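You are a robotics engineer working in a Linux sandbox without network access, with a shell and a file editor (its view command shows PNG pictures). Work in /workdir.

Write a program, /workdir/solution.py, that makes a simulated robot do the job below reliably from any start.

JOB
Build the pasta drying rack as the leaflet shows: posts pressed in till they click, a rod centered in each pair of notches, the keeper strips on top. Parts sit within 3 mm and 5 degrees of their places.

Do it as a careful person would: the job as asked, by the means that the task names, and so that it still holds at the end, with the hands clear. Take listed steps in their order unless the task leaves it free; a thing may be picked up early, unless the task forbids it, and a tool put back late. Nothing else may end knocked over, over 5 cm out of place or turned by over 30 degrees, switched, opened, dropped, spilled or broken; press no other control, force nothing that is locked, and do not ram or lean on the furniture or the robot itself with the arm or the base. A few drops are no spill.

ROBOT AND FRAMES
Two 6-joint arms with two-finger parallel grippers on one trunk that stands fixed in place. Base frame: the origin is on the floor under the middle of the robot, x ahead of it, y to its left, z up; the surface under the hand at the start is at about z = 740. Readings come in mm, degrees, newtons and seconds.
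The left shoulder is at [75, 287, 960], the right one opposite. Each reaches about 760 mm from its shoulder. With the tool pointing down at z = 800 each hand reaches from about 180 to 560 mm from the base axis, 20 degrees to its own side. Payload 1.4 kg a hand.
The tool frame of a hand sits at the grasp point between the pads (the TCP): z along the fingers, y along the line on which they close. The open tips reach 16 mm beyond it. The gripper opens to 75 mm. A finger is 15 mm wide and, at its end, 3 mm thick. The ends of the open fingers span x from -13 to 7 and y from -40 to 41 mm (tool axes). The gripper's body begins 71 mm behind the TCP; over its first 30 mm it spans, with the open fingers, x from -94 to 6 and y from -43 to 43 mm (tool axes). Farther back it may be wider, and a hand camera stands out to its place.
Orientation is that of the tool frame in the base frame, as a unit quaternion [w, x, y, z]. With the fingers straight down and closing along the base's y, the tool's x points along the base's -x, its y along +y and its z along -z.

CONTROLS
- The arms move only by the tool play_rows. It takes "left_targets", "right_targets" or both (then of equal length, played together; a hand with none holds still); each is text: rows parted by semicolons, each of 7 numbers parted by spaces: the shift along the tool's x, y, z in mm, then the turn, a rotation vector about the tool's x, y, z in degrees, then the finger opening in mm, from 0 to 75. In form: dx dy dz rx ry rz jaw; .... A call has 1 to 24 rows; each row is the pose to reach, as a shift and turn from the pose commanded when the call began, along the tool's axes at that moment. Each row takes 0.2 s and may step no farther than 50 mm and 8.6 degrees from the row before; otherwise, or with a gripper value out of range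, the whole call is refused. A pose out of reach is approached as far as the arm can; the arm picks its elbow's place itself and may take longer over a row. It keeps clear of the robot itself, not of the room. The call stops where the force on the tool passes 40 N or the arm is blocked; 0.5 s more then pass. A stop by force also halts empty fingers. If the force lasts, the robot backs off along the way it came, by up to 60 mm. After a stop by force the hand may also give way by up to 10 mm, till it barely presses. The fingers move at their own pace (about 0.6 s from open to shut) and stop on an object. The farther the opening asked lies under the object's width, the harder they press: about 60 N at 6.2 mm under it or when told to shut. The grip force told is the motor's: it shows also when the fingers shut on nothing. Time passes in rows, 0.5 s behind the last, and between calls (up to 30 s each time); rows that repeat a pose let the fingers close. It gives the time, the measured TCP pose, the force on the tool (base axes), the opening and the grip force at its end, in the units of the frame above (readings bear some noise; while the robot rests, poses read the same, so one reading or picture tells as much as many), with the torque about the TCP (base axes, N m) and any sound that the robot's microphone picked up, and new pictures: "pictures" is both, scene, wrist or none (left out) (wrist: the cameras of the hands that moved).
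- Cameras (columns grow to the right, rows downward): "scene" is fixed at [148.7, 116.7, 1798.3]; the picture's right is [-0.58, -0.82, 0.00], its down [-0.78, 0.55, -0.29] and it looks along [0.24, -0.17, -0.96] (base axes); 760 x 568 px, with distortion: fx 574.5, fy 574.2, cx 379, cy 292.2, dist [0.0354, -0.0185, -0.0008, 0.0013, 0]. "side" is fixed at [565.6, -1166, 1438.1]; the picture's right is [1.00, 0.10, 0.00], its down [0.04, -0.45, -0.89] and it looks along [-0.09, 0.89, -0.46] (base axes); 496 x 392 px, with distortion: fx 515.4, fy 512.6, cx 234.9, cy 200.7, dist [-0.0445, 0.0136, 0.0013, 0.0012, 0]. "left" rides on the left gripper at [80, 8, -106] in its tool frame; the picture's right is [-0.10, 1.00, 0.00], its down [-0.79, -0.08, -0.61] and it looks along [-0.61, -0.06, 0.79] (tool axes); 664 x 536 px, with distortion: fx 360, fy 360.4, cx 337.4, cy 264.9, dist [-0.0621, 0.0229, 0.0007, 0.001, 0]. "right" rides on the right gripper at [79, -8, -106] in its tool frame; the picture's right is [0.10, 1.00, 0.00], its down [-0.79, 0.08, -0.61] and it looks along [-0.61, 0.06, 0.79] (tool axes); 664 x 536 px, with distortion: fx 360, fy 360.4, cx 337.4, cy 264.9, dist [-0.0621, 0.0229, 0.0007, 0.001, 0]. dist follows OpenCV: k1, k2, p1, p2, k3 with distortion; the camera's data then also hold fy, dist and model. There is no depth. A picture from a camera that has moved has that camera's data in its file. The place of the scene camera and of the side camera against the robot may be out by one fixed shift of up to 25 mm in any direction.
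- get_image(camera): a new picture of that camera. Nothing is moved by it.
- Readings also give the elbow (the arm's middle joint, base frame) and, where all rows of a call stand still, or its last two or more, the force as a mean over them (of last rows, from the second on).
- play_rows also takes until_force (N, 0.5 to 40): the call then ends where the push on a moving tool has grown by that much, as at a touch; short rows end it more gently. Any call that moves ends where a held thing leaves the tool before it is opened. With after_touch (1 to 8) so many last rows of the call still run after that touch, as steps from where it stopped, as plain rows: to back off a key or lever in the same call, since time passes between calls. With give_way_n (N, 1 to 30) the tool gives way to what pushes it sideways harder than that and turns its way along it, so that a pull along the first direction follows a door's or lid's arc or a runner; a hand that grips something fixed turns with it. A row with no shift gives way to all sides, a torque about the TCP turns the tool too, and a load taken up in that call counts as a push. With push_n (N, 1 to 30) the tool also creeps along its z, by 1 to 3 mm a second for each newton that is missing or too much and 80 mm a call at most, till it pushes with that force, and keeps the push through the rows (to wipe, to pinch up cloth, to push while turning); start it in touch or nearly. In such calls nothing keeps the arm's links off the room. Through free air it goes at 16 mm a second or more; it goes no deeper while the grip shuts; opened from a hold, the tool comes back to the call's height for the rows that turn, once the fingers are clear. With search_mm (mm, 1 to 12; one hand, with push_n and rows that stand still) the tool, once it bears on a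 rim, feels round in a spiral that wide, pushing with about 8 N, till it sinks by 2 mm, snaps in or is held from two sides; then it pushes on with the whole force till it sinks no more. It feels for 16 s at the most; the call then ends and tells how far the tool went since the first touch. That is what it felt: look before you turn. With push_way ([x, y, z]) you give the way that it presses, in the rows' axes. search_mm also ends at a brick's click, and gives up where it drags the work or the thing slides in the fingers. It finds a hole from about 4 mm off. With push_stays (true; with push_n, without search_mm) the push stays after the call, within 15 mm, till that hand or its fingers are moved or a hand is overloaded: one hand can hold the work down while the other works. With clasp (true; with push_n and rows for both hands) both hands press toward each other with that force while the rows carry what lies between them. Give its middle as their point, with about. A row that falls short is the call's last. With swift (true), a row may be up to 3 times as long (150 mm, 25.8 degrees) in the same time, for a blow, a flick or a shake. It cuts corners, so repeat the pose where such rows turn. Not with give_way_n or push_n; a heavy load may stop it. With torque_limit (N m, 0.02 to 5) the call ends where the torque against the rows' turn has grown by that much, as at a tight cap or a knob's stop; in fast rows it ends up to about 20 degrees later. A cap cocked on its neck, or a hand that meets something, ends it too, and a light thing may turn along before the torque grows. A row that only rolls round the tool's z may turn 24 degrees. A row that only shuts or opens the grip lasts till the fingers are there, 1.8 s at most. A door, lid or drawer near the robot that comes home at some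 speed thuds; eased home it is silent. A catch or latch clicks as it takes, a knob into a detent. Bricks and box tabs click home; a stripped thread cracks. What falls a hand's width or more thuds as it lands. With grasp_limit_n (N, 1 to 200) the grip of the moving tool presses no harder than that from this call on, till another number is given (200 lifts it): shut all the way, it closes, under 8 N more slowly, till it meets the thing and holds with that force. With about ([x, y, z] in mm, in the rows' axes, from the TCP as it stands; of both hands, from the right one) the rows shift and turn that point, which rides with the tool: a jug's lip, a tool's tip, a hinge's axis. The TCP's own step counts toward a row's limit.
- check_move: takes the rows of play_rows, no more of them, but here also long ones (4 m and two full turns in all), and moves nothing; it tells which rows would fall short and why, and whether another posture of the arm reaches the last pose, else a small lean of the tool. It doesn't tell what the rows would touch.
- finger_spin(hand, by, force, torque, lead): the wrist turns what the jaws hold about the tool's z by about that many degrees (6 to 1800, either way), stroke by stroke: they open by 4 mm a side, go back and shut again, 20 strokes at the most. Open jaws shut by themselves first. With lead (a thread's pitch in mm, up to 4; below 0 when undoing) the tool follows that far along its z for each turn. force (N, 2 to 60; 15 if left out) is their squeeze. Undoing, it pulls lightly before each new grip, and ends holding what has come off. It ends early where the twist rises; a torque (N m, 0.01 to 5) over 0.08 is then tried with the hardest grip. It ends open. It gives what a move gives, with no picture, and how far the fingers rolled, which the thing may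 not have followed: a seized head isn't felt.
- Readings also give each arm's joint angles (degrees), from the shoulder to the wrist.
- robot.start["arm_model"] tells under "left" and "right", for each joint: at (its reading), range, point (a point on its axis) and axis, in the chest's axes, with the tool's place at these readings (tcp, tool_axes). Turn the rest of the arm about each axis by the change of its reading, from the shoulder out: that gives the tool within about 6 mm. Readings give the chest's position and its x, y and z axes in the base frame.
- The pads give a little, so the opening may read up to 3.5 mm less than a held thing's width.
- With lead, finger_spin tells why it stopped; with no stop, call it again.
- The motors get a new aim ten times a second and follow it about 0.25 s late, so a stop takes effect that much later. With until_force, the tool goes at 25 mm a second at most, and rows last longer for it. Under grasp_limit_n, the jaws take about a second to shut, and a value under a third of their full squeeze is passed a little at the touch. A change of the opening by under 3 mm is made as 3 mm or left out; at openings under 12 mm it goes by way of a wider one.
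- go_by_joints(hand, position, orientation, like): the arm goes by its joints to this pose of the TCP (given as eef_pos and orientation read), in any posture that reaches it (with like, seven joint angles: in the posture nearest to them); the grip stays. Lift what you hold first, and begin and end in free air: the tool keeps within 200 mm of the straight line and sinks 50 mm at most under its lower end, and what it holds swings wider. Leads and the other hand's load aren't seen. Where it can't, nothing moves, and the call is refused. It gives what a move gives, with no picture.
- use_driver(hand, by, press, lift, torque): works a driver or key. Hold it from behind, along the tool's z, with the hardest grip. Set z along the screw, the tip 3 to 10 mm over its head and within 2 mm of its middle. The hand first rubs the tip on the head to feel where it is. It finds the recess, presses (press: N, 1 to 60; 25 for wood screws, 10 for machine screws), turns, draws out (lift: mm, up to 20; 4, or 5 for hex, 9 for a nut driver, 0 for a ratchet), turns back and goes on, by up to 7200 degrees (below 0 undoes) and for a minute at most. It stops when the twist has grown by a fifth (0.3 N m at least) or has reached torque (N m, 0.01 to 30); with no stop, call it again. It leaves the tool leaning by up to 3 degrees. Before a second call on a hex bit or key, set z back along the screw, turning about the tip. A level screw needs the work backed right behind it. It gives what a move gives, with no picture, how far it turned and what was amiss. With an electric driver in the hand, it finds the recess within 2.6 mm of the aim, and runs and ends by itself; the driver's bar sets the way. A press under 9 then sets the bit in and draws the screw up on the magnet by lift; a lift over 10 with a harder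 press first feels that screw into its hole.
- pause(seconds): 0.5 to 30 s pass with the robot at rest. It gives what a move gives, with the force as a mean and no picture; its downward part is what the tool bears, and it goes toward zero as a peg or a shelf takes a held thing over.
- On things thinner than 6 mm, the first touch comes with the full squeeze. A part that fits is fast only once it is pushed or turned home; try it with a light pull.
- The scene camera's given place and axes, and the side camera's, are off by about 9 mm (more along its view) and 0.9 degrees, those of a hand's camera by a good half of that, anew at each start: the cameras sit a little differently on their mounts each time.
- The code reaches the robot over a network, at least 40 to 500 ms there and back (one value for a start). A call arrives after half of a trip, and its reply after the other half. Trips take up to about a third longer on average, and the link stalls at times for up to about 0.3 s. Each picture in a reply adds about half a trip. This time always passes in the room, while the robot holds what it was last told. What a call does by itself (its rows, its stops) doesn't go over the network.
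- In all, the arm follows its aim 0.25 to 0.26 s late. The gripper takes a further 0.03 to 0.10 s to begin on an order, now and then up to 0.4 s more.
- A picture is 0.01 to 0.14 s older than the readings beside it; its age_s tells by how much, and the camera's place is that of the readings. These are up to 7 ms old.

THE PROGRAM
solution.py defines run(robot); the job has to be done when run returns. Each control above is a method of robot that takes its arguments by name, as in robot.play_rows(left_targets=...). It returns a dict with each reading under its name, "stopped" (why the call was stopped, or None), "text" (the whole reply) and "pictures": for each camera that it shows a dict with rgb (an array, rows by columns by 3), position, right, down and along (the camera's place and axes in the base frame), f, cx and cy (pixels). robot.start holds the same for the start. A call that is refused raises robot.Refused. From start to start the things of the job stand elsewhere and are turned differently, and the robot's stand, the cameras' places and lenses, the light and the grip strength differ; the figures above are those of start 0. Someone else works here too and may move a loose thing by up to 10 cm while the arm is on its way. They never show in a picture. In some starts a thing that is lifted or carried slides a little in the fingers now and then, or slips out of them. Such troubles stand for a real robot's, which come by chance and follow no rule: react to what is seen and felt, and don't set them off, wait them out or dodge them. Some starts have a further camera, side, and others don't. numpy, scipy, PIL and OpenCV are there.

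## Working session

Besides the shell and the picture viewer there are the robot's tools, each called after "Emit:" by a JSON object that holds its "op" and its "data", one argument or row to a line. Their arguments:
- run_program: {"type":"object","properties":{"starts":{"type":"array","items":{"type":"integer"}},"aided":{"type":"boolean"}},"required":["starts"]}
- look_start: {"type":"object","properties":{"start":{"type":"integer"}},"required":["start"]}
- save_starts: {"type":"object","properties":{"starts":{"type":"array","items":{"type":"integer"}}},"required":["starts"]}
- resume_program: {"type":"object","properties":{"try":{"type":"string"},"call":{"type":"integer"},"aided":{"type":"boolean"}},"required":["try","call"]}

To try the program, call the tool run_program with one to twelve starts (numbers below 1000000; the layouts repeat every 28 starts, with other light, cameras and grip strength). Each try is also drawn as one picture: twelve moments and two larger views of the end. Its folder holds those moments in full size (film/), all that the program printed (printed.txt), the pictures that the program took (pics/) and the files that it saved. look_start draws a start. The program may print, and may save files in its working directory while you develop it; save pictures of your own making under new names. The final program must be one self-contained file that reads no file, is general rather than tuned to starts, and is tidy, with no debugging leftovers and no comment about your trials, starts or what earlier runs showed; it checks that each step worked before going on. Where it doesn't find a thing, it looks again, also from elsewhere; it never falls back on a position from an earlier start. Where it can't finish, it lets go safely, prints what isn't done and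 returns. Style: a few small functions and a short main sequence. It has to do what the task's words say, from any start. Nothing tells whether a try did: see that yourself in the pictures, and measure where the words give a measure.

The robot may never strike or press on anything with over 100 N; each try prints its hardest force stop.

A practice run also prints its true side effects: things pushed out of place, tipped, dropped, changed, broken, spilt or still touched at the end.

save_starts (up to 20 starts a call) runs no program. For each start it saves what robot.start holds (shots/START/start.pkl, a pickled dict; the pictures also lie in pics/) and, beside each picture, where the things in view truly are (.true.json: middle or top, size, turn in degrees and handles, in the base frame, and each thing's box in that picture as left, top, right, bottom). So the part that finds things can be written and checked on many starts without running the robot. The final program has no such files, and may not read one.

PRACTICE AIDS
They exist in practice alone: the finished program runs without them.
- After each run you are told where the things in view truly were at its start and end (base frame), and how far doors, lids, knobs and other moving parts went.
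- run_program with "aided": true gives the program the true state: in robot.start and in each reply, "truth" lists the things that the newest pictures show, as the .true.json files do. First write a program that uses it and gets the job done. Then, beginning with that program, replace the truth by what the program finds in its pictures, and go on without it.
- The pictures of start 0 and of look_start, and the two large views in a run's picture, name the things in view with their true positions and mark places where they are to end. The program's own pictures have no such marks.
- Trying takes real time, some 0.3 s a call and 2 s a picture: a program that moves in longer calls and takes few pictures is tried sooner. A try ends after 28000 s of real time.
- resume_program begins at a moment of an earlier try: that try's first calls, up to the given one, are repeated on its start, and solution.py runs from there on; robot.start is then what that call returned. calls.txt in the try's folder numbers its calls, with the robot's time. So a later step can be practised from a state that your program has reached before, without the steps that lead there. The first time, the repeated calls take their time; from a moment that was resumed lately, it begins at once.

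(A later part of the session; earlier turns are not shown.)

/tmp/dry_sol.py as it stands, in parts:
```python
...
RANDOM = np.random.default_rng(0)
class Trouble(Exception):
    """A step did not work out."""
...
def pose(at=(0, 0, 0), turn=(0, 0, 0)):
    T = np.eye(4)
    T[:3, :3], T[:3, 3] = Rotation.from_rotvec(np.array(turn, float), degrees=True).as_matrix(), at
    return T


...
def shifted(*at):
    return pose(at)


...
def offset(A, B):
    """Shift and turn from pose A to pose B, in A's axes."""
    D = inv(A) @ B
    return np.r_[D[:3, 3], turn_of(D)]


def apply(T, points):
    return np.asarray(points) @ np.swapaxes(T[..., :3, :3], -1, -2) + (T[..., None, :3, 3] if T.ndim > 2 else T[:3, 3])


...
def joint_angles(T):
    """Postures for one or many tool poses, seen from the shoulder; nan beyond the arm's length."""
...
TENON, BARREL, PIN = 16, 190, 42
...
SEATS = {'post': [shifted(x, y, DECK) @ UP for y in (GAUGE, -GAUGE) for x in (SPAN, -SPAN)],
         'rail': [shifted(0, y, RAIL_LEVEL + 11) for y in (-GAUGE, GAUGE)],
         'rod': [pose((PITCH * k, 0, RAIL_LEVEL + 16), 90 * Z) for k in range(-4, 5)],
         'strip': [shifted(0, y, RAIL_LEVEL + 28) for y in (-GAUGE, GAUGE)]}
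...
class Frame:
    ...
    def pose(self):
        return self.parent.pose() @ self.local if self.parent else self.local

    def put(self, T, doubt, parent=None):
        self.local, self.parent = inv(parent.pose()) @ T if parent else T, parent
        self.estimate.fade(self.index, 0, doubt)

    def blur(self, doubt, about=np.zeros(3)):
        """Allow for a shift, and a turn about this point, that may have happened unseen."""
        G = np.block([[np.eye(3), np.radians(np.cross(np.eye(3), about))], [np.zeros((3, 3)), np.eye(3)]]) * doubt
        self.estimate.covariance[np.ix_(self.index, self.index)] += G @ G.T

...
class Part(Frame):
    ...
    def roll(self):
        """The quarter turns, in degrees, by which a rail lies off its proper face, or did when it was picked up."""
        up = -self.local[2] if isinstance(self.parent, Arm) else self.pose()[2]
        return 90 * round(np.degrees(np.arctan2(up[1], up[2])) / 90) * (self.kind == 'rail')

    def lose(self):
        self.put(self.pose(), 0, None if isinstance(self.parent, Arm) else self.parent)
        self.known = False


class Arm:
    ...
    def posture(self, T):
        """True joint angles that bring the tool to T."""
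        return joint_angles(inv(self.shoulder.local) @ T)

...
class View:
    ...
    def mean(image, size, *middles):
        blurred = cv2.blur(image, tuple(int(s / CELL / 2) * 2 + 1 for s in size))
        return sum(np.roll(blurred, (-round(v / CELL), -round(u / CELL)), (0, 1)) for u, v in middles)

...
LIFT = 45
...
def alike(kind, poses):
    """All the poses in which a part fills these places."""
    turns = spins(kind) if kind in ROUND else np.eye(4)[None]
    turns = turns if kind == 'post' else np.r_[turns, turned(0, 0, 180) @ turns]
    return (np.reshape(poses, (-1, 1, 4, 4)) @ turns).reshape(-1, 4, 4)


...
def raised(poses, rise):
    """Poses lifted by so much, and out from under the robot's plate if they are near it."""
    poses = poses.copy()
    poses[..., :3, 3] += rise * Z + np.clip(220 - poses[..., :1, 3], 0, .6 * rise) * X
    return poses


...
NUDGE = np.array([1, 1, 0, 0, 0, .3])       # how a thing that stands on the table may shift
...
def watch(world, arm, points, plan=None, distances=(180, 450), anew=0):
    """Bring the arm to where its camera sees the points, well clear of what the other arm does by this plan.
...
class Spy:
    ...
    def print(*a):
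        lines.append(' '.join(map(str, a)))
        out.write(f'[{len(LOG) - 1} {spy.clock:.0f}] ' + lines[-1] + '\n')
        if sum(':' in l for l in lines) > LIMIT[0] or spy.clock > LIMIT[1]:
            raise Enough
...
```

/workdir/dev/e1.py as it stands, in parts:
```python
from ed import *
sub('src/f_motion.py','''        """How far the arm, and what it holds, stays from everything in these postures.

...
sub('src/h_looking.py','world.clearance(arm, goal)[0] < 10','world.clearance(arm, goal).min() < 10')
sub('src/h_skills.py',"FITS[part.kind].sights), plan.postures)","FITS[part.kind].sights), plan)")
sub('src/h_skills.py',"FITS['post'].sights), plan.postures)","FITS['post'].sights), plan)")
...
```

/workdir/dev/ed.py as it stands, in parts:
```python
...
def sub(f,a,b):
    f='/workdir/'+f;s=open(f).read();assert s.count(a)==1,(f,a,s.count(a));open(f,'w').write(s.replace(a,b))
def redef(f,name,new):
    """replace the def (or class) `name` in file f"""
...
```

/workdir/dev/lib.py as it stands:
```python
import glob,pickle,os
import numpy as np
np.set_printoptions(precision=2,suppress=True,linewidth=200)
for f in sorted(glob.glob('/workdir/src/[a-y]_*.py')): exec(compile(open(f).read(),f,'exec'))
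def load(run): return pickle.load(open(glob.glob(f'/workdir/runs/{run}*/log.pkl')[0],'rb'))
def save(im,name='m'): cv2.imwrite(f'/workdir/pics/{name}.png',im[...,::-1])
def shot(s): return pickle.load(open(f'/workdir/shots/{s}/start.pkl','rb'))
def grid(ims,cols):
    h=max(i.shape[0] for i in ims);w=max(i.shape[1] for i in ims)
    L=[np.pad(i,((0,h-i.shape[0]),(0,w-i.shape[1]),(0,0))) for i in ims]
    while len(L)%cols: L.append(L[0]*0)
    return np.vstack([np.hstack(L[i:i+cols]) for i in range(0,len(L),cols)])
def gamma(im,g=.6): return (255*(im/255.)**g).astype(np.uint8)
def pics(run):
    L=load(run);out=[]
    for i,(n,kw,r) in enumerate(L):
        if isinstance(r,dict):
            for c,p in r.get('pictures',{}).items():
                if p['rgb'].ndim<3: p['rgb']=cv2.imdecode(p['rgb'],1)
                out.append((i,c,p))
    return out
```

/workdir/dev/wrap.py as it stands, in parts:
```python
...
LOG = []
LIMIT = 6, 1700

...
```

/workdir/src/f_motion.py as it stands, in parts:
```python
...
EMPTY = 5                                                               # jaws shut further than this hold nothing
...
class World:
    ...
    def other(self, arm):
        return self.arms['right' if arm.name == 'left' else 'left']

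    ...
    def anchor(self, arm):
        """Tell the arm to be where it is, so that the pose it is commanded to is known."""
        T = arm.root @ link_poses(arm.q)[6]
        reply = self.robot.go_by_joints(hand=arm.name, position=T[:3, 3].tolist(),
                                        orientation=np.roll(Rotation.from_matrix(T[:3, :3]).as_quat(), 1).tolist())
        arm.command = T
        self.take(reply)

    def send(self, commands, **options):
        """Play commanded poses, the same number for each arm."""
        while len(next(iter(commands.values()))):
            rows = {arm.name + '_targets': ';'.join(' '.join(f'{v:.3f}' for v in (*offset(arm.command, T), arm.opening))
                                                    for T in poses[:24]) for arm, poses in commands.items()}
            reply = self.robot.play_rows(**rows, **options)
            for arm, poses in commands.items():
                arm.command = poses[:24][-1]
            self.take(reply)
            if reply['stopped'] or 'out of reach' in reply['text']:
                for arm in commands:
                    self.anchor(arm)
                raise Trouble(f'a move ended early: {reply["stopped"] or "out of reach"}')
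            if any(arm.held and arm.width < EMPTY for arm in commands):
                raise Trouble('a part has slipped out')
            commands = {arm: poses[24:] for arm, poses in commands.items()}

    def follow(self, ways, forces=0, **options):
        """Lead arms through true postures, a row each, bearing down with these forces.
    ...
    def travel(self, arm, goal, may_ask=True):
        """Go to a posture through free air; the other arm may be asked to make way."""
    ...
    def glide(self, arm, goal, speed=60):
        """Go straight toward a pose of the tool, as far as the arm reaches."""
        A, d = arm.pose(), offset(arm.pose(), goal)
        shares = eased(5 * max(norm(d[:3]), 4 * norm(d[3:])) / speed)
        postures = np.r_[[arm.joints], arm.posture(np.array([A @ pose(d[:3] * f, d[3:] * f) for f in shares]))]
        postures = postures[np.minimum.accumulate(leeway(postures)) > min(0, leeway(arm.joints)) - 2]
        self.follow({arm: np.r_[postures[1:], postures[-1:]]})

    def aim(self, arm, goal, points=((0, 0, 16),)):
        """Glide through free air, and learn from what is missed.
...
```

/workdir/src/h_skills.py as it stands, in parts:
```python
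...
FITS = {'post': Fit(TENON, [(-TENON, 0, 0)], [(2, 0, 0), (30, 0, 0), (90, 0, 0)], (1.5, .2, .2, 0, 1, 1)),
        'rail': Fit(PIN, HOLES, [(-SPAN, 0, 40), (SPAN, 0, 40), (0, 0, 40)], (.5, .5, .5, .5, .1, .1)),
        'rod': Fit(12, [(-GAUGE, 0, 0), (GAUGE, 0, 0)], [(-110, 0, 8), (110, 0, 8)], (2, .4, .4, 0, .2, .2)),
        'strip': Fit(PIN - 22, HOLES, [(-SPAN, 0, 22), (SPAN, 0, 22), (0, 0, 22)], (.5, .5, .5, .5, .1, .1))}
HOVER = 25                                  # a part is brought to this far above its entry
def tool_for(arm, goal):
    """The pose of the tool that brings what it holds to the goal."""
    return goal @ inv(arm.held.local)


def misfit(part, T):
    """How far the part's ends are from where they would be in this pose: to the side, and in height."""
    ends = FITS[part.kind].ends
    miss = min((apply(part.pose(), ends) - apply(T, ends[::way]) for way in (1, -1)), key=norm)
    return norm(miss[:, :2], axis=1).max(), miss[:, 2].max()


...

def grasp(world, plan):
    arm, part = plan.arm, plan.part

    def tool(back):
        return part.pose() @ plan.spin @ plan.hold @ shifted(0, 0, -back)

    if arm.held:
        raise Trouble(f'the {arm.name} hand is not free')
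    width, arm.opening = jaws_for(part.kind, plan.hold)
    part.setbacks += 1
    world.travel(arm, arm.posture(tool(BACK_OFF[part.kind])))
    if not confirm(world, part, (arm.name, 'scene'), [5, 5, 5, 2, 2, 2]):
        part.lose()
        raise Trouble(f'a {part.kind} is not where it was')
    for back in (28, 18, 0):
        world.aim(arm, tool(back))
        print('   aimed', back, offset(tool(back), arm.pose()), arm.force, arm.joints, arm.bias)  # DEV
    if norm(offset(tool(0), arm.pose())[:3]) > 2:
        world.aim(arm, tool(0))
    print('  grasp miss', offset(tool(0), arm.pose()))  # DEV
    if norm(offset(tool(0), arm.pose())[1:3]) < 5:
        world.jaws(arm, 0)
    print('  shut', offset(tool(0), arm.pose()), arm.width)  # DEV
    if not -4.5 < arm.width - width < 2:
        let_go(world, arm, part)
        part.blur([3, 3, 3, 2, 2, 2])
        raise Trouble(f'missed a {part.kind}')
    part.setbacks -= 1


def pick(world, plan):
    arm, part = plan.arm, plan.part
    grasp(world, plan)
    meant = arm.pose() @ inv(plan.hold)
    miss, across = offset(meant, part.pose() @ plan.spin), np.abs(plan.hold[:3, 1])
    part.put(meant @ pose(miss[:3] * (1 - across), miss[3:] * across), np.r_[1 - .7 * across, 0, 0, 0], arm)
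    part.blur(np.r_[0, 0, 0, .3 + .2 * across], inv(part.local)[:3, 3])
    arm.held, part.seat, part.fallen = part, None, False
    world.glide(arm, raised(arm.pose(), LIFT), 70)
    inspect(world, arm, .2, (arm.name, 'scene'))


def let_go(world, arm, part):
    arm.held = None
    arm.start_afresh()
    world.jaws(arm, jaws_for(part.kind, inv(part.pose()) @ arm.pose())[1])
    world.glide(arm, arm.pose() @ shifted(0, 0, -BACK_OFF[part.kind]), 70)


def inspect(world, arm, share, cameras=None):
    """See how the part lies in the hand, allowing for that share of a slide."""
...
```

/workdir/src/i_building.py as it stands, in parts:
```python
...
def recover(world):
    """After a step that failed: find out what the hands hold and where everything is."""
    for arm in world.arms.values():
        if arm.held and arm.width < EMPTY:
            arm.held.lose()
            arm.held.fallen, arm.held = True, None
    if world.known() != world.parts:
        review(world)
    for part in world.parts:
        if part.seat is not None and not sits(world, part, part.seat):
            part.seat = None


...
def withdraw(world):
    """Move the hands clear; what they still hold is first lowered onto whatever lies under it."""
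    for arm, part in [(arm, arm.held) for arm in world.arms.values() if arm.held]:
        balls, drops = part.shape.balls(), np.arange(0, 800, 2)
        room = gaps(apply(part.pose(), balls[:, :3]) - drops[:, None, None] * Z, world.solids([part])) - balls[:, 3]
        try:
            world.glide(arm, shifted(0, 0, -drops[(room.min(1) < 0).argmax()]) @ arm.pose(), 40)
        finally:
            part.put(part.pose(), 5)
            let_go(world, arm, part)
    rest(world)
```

View /workdir/pics/m.png

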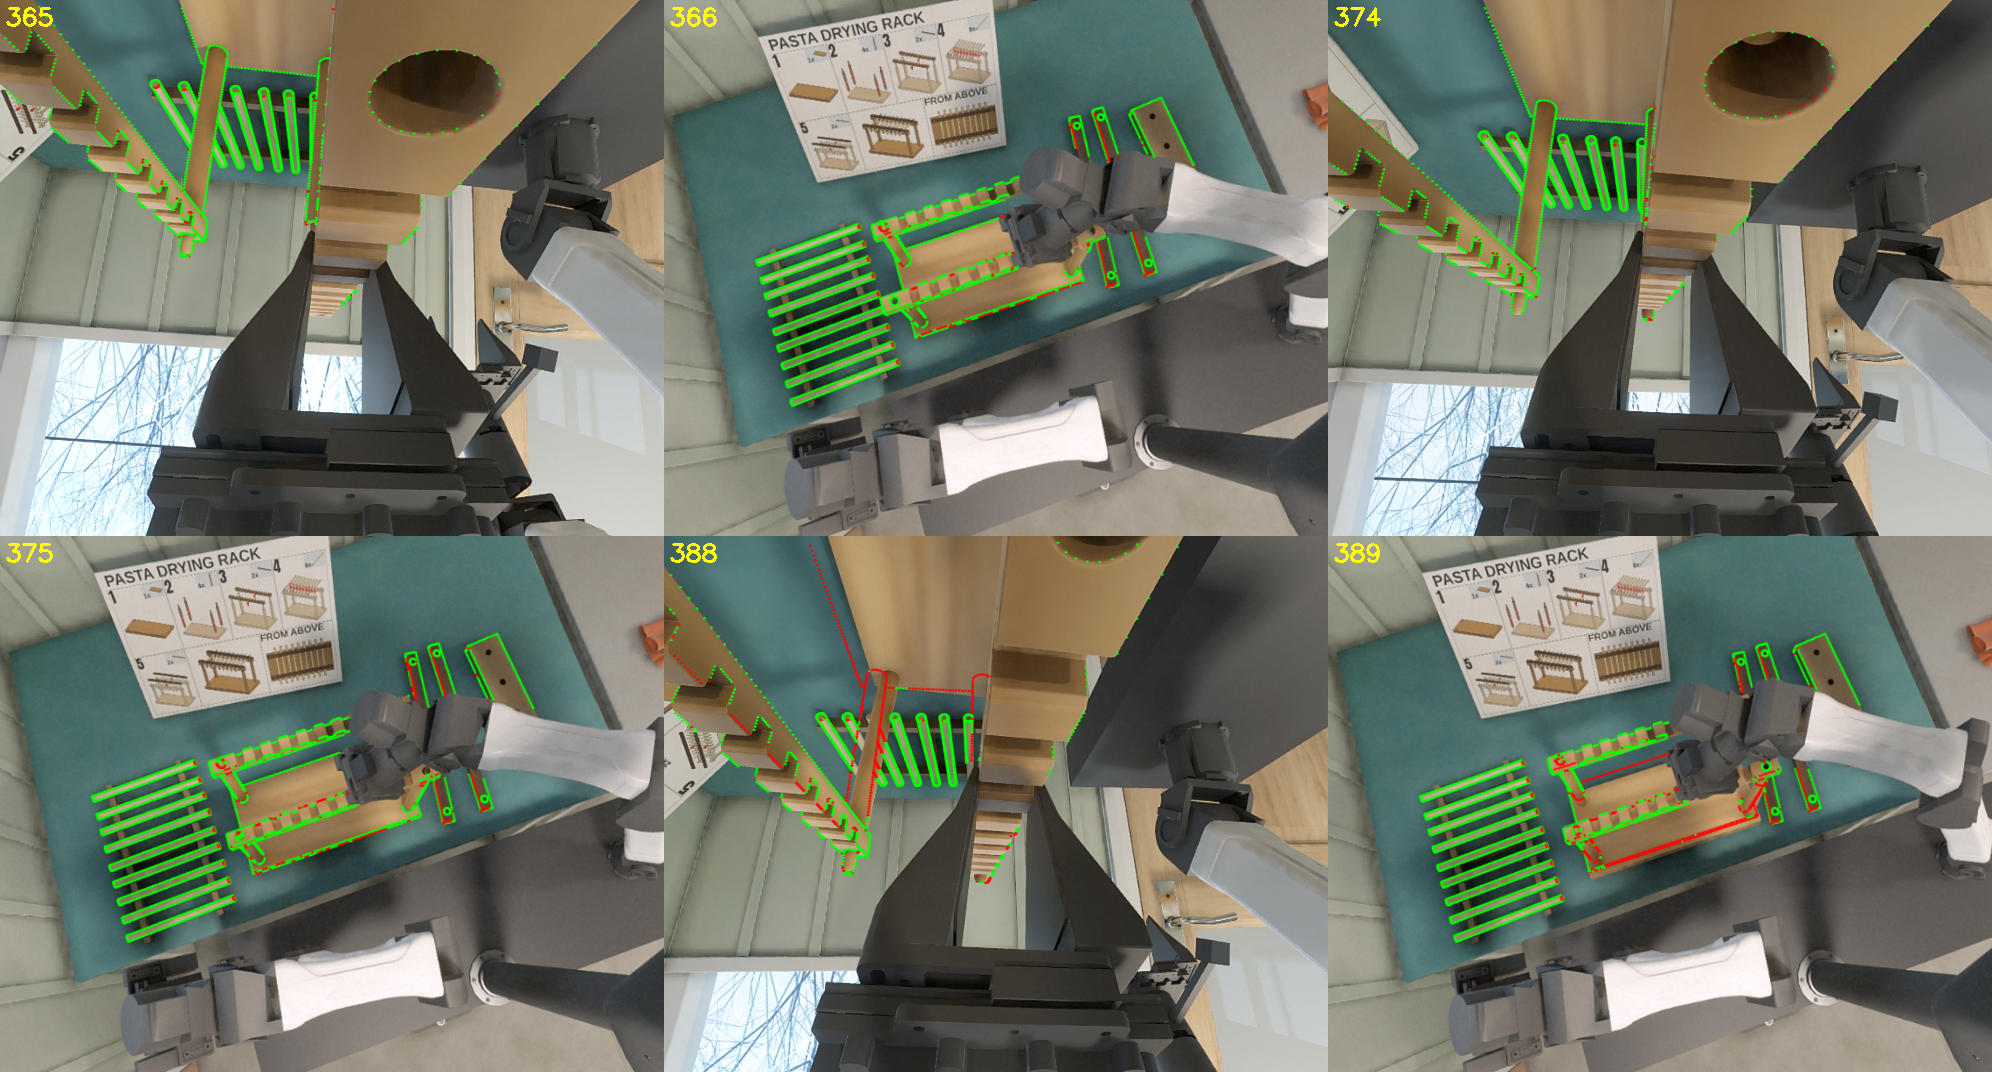

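```bash
cd /workdir/dev; export PYTHONPATH=$PYTHONPATH:/workdir/dev OMP_NUM_THREADS=1 OPENBLAS_NUM_THREADS=1; grep -l 'ended early' ../runs/02[0-5]_*/dev.txt | tr '\n' ' '; cat > drift.py <<'E'
from lib import *
import sys
for run in sys.argv[1:]:
    L=load(run);C={};seg={'left':[[]],'right':[[]]}
    for i,(n,kw,r) in enumerate(L):
        if not isinstance(r,dict): continue
        if n=='go_by_joints':
            T=shifted(*kw['position']);T[:3,:3]=Rotation.from_quat(np.roll(kw['orientation'],-1)).as_matrix();C[kw['hand']]=T
        if n=='play_rows':
            for h in seg:
                if h+'_targets' in kw:
                    row=np.array(kw[h+'_targets'].split(';')[-1].split(),float);C[h]=C[h]@pose(row[:3],row[3:6])
                    if not r['stopped']: seg[h][-1].append(np.array(r[h+'_eef_pos'])-C[h][:3,3])
            if r['stopped']:
                print(run,i,[k for k in kw if 'targets' in k],r['stopped'][:70])
                for h in seg: seg[h].append([])
    for h in seg: print('  ',h,[(len(s),np.median(s,0).round(1).tolist()) for s in seg[h] if len(s)])
E
timeout 300 python drift.py $(grep -l 'ended early' ../runs/02[0-5]_*/dev.txt | cut -d/ -f3 | head -9)
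```

```text
../runs/020_start102/dev.txt ../runs/020_start106/dev.txt ../runs/021_start120/dev.txt ../runs/024_start130/dev.txt ../runs/025_start144/dev.txt 020_start102 401 ['left_targets'] stopped in row 7 (left hand): the held thing left the tool; the comman
   left [(123, [0.3, 1.4, 3.7]), (171, [-0.3, 0.4, 1.8])]
   right [(153, [-0.9, -0.0, 3.4]), (56, [1.6, 3.6, -2.2])]
020_start106 144 ['right_targets'] stopped in row 5 (right hand): the held thing left the tool; the comma
   left [(42, [-0.1, 0.2, 1.9]), (157, [0.6, -0.8, 4.6])]
   right [(47, [-0.3, -0.2, 3.7]), (245, [-0.8, -1.3, 1.7])]
021_start120 710 ['right_targets'] stopped in row 6 (right hand): the held thing left the tool; the comma
   left [(259, [-0.5, 0.4, 2.3]), (5, [-1.9, 1.4, 3.1])]
   right [(182, [-0.5, -0.6, 2.5]), (35, [-0.2, -1.0, -2.5])]
024_start130 379 ['left_targets'] stopped in row 5 (left hand): the held thing left the tool; the comman
   left [(107, [1.1, 0.5, 4.3]), (210, [-0.4, 0.2, 1.1])]
   right [(158, [-0.3, -0.4, 3.2]), (45, [0.2, -1.7, -1.3])]
025_start144 715 ['right_targets'] stopped in row 6 (right hand): the held thing left the tool; the comma
   left [(247, [-0.2, -0.1, 2.9]), (4, [-0.8, -3.1, -3.0])]
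   right [(199, [-0.2, -0.6, 2.2]), (21, [-0.2, -0.9, -2.8])]
```

```bash
cd /workdir/dev; export PYTHONPATH=$PYTHONPATH:/workdir/dev OMP_NUM_THREADS=1 OPENBLAS_NUM_THREADS=1; cat > drift.py <<'E'
from lib import *
import sys
def M(r,h):
    T=shifted(*r[h+'_eef_pos']);T[:3,:3]=Rotation.from_quat(np.roll(r[h+'_orientation'],-1)).as_matrix();return T
for run in sys.argv[1:]:
    L=load(run);C={};seg={'left':[[]],'right':[[]]}
    for i,(n,kw,r) in enumerate(L):
        if not isinstance(r,dict): continue
        if n=='go_by_joints':
            T=shifted(*kw['position']);T[:3,:3]=Rotation.from_quat(np.roll(kw['orientation'],-1)).as_matrix();C[kw['hand']]=T
        if n=='play_rows':
            for h in seg:
                if h+'_targets' in kw:
                    row=np.array(kw[h+'_targets'].split(';')[-1].split(),float);C[h]=C[h]@pose(row[:3],row[3:6])
                    root=shifted(-60,-300*(1 if h=='left' else -1),-960)
                    if not r['stopped']: seg[h][-1].append(joint_angles(root@C[h])-joint_angles(root@M(r,h)))
            if r['stopped']:
                idle=[h for h in seg if h+'_targets' not in kw]
                for h in idle: print(run,i,'idle',h,'measured-commanded at the stop',offset(C[h],M(r,h)),'moved since',offset(M([x for x in L[:i] if h+'_eef_pos' in x[2]][-1][2],h),M(L[i+1][2],h))[:3])
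                for h in seg: seg[h].append([])
    for h in idle:
        for s in seg[h]:
            if len(s)>3: print('  ',h,len(s),'mid',np.nanpercentile(s,[12,88],axis=0).mean(0),'half range',np.diff(np.nanpercentile(s,[12,88],axis=0),axis=0)[0]/2)
print([x[2]['text'] for x in L if isinstance(x[2],dict) and x[2].get('stopped')][0][:300])
E
timeout 300 python drift.py 020_start102 020_start106 021_start120 024_start130 025_start144
```

```text
020_start102 401 idle right measured-commanded at the stop [-0.02 -3.7   1.37  0.45 -0.15  0.49] moved since [-0.05 -0.06  0.06]
   right 153 mid [ 0.06 -0.09  0.08  0.35 -0.11  0.04] half range [0.29 1.06 0.85 1.41 0.52 0.38]
   right 56 mid [-0.51 -0.65  0.18 -0.05  0.01 -0.84] half range [0.56 1.   1.15 0.95 0.54 0.55]
020_start106 144 idle left measured-commanded at the stop [ 1.74  1.24 -2.85 -0.77  0.43 -0.77] moved since [-0.07  0.57 -0.3 ]
   left 42 mid [-0.03  0.13  0.14 -0.27 -0.05  0.09] half range [0.21 0.94 0.97 1.05 0.45 0.31]
   left 157 mid [ 0.31 -0.11  1.03 -0.98 -0.34  0.85] half range [0.79 1.05 1.1  1.27 1.31 0.73]
021_start120 710 idle left measured-commanded at the stop [ 3.76 -0.79 -0.96 -0.66  0.33  0.47] moved since [ 0.18 -0.23  0.09]
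   left 259 mid [-0.02  0.    0.09 -0.15  0.06 -0.02] half range [0.27 0.88 0.71 0.94 0.62 0.41]
   left 5 mid [-0.59  0.71  0.04 -0.47  0.15 -0.87] half range [0.89 0.46 0.64 0.46 1.23 0.84]
024_start130 379 idle right measured-commanded at the stop [ 1.38  0.07 -1.61 -0.19  0.2   0.38] moved since [ 0.25 -0.14 -0.24]
   right 158 mid [ 0.07 -0.03  0.11  0.44 -0.18  0.18] half range [0.31 1.02 0.86 1.39 0.55 0.41]
   right 45 mid [ 0.31 -0.28  0.19 -0.68 -0.06  0.18] half range [0.29 0.98 0.69 0.86 0.49 0.51]
025_start144 715 idle left measured-commanded at the stop [-0.46  0.35  4.14 -0.59  0.26 -0.7 ] moved since [-0.45  0.06  1.04]
   left 247 mid [ 0.05 -0.08  0.06 -0.12  0.02  0.12] half range [0.29 0.91 0.84 0.84 0.45 0.37]
   left 4 mid [ 0.07  0.61 -0.69 -0.02 -0.2   0.53] half range [0.4  0.28 0.52 1.05 0.68 0.16]
clock: 1464.5
left_eef_pos: [180.8, 173.4, 1124.4]
left_orientation: [0.384, 0.413, 0.823, -0.071]
left_contact_force: [-1.2, -1.2, 0.3]
left_wrist_torque: [-0.01, 0.0, 0.04]
left_gripper_width: 74.6
left_finger_force: 0.0
left_joint angles: [63.2, -40.3, 0.0, 103.7, 73.7, 108.4, 2.6]
left_elbow: [-
```

```bash
cd /workdir/dev; export PYTHONPATH=$PYTHONPATH:/workdir/dev OMP_NUM_THREADS=1 OPENBLAS_NUM_THREADS=1; cat > e2.py <<'E'
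from ed import *
sub('src/f_motion.py','''                for arm in commands:
                    self.anchor(arm)
''','''                for arm in self.arms.values():      # a stop resets the commanded pose of the resting arm too
                    self.anchor(arm)
''')
sub('src/h_skills.py','''def grasp(world, plan):''','''def threaded(world, part):
    """Whether it is a rail that is well down on two pins. Lifted from there, it may bind and take the rack along."""
    misfits = [misfit(part, world.base.pose() @ seat) for seat in SEATS['rail']]
    return part.kind == 'rail' and any(aside < 14 and height < PIN - 6 for aside, height in misfits)


def grasp(world, plan):''')
sub('src/h_skills.py','''    world.glide(arm, raised(arm.pose(), LIFT), 70)
''','''    if not threaded(world, part):
        world.glide(arm, raised(arm.pose(), LIFT), 70)
''')
redef('src/h_skills.py','insert','''
def push_home(world, arm):
    """Bear down on a rail that sticks on its pins."""
    goal = min(alike('rail', world.base.pose() @ SEATS['rail']), key=lambda T: norm(offset(T, arm.held.pose())))
    before = misfit(arm.held, goal)  # DEV
    world.follow({arm: [arm.posture(tool_for(arm, goal))] * 8}, [0, 3, 6, 9, 11, 11, 5, 0])
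    print('push home', np.round(before, 1), np.round(misfit(arm.held, goal), 1), arm.force)  # DEV


def insert(world, arm, goal):
    """Lower the part into its seat; the goal is given in the base's axes."""
    part, entry = arm.held, FITS[arm.held.kind].entry

    def place(height=0):
        return shifted(*aside, height) @ world.base.pose() @ goal

    def lower(height, speed):
        world.glide(arm, shifted(0, 0, height - (part.pose() - place())[2, 3]) @ arm.pose(), speed)
        print('  down', height, np.round(misfit(part, place()), 2), arm.force)  # DEV
        return misfit(part, place())[1] < max(height, 0) + 5.5

    def is_in():
        T = world.base.pose() @ goal
        print('  in', np.round(misfit(part, T), 2), (inv(world.base.pose()) @ part.pose() - goal)[:3, 3])  # DEV
        centered = part.kind != 'rod' or abs(offset(T, part.pose())[0]) < 1.4 + attempt / 8
        return centered and max(misfit(part, T)) < {'post': 5, 'rod': 3}.get(part.kind, 4)

    aside = np.zeros(2)
    if not threaded(world, part):
        world.travel(arm, arm.posture(tool_for(arm, place(entry + HOVER))))
    for attempt in range(10):
        if attempt % 3 == 2:
            watch(world, world.other(arm), apply(place(), FITS[part.kind].sights), anew=40)
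        world.base.blur(NUDGE * (3 if attempt else .5))
        inspect(world, arm, .5 if attempt else .15)
        if threaded(world, part):
            return push_home(world, arm)
        aside = RANDOM.normal(0, .2 * attempt, 2) * (part.kind != 'rod')
        for height in (15, *(9, 4) * 4):
            world.aim(arm, tool_for(arm, place(entry + height)), apply(part.local, FITS[part.kind].ends))
            off = misfit(part, place())[0]
            if height == 4 and off < 1.3 or height == 9 and off > 6:
                break
        print('  over', np.round(misfit(part, place()), 2), offset(place(), part.pose())[3:])  # DEV
        if off < 3 and lower(entry - 9, 25) and lower(-1.5, 35) and inspect(world, arm, .1) and is_in():
            return
        if not threaded(world, part):
            lower(entry + 18, 60)
    raise Trouble(f'a {part.kind} does not go in')
''')
sub('src/i_building.py','''    for arm in world.arms.values():
        if arm.held and arm.width < EMPTY:
            arm.held.lose()
            arm.held.fallen, arm.held = True, None
''','''    for arm, part in [(arm, arm.held) for arm in world.arms.values() if arm.held]:
        if arm.width < EMPTY:
            part.lose()
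            part.fallen, arm.held = True, None
        elif threaded(world, part):
            part.put(part.pose(), [2, 2, 5, 1, 2, 1], world.base)
            let_go(world, arm, part)
''')
sub('src/h_skills.py','''        print('   aimed', back, offset(tool(back), arm.pose()), arm.force, arm.joints, arm.bias)  # DEV
''','')
sub('dev/wrap.py','LIMIT = 6, 1700','LIMIT = 9, 2000')
E
python e2.py; ./mk.sh; (timeout 280 python dry.py 10 11 3 &  timeout 280 python dry.py 20 24 27; wait)
```

```text
2034 ../solution.py
20 The rack is built. cpu 34 sim 959 r2.5 r1.0 r2.7 r1.2 l3.3 r1.6 l1.5 l1.3 l1.2 l1.2 l1.2 l1.2 l1.2 l1.3 l1.6 r3.1 r1.7 | 2 aside []
10 The rack is built. cpu 45 sim 1003 l3.1 r1.1 l3.7 r1.2 r6.4 l4.4 l1.0 l1.0 l1.1 l1.0 l1.1 l1.1 l1.2 l1.2 l1.2 l7.7 r2.8 | 2 aside []
24 The rack is built. cpu 45 sim 1045 l3.0 r1.1 r6.0 r1.1 l6.1 r3.0 l1.1 l1.0 l1.1 l1.2 l1.2 l1.3 l1.3 l1.4 l1.6 l6.8 r3.0 | 2 aside []
11 The rack is built. cpu 39 sim 1022 l4.2 r1.1 r4.5 r1.0 r4.4 l2.6 l1.1 l1.1 l1.1 l1.2 l1.2 l1.6 l1.9 l2.4 l3.2 r4.4 r2.5 | 2 aside []
27 The rack is built. cpu 37 sim 985 r2.5 r1.0 r2.4 r1.9 l3.5 l1.8 l1.7 l1.6 l1.5 l1.4 l1.4 l1.4 l1.5 l1.5 l1.8 r2.8 r1.6 | 2 aside []
3 The rack is built. cpu 38 sim 1013 r3.7 r1.2 r3.6 r3.1 l6.5 l2.1 l1.5 l1.4 l1.3 l1.2 l1.2 l1.2 l1.2 l1.4 l1.7 r7.9 r1.8 | 2 aside []
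```

```bash
cd /workdir && cp -r src src_028 && ls && wc -l src/*.py solution.py && cat dev/mk.sh dev/mkfinal.sh && cat dev/wrap.py | head -80
```

```text
__pycache__
dev
final_026.py
k0.py
pics
runs
shots
solution.py
src
src_014
src_015
src_017
src_018b
src_019
src_020
src_021
src_024
src_025
src_026
src_028
start0
summ.py
   123 src/a_geometry.py
   175 src/b_shapes.py
   237 src/c_estimate.py
   207 src/d_views.py
   196 src/e_finding.py
   229 src/f_motion.py
   128 src/g_grasps.py
   198 src/h_looking.py
   225 src/h_skills.py
   234 src/i_building.py
    26 src/z_main.py
  2034 solution.py
  4012 total
#!/bin/bash
# mk.sh exp.py : experiment build;  mk.sh : dev build of the full program;  mk.sh dry : only /tmp/dry_sol.py
cd /workdir/dev
cat ../src/[a-z]_*.py wrap.py > /tmp/dry_sol.py
if [ "$1" = dry ]; then exit; elif [ -n "$1" ]; then cat ../src/[a-y]_*.py aid.py $1 wrap.py > ../solution.py; else cp /tmp/dry_sol.py ../solution.py; fi
python -m py_compile ../solution.py && wc -l ../solution.py
#!/bin/bash
# the final program: the sources without their DEV lines
cd /workdir; out=${1:-solution.py}
cat src/[a-z]_*.py | grep -v '# DEV$' > $out; python -m py_compile $out && wc -l $out


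# ---- DEV wrapper
import pickle, time, traceback
np.set_printoptions(precision=2, suppress=True, linewidth=200)
LOG = []
LIMIT = 9, 2000


class Enough(BaseException):
    pass


class Spy:
    def __init__(self, robot):
        self.r, self.start, self.Refused, self.clock = robot, robot.start, robot.Refused, 0
        LOG.append(('start', {}, robot.start))

    def __getattr__(self, name):
        def call(**kw):
            try:
                r = getattr(self.r, name)(**kw)
            except self.Refused as e:
                LOG.append((name, kw, str(e)))
                raise
            k = dict(r)
            k['pictures'] = {n: dict(p, rgb=cv2.imencode('.png', p['rgb'])[1]) for n, p in r.get('pictures', {}).items()}
            LOG.append((name, kw, k))
            self.clock = r.get('clock', self.clock)
            return r
        return call


real_run = run


def run(robot):
    global print
    import builtins
    t, spy, out, lines = time.time(), Spy(robot), open('dev.txt', 'w'), []

    def print(*a):
        lines.append(' '.join(map(str, a)))
        out.write(f'[{len(LOG) - 1} {spy.clock:.0f}] ' + lines[-1] + '\n')
        if sum(':' in l for l in lines) > LIMIT[0] or spy.clock > LIMIT[1]:
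            raise Enough
    try:
        real_run(spy)
    except Enough:
        lines.append('GIVEN UP')
    except Exception:
        lines.append(traceback.format_exc()[-700:])
    finally:
        out.close()
        pickle.dump(LOG, open('log.pkl', 'wb'))
        builtins.print(lines[-1], '| troubles', sum(':' in l for l in lines[:-1]), 'real', round(time.time() - t), 'cpu', round(time.process_time()))
```

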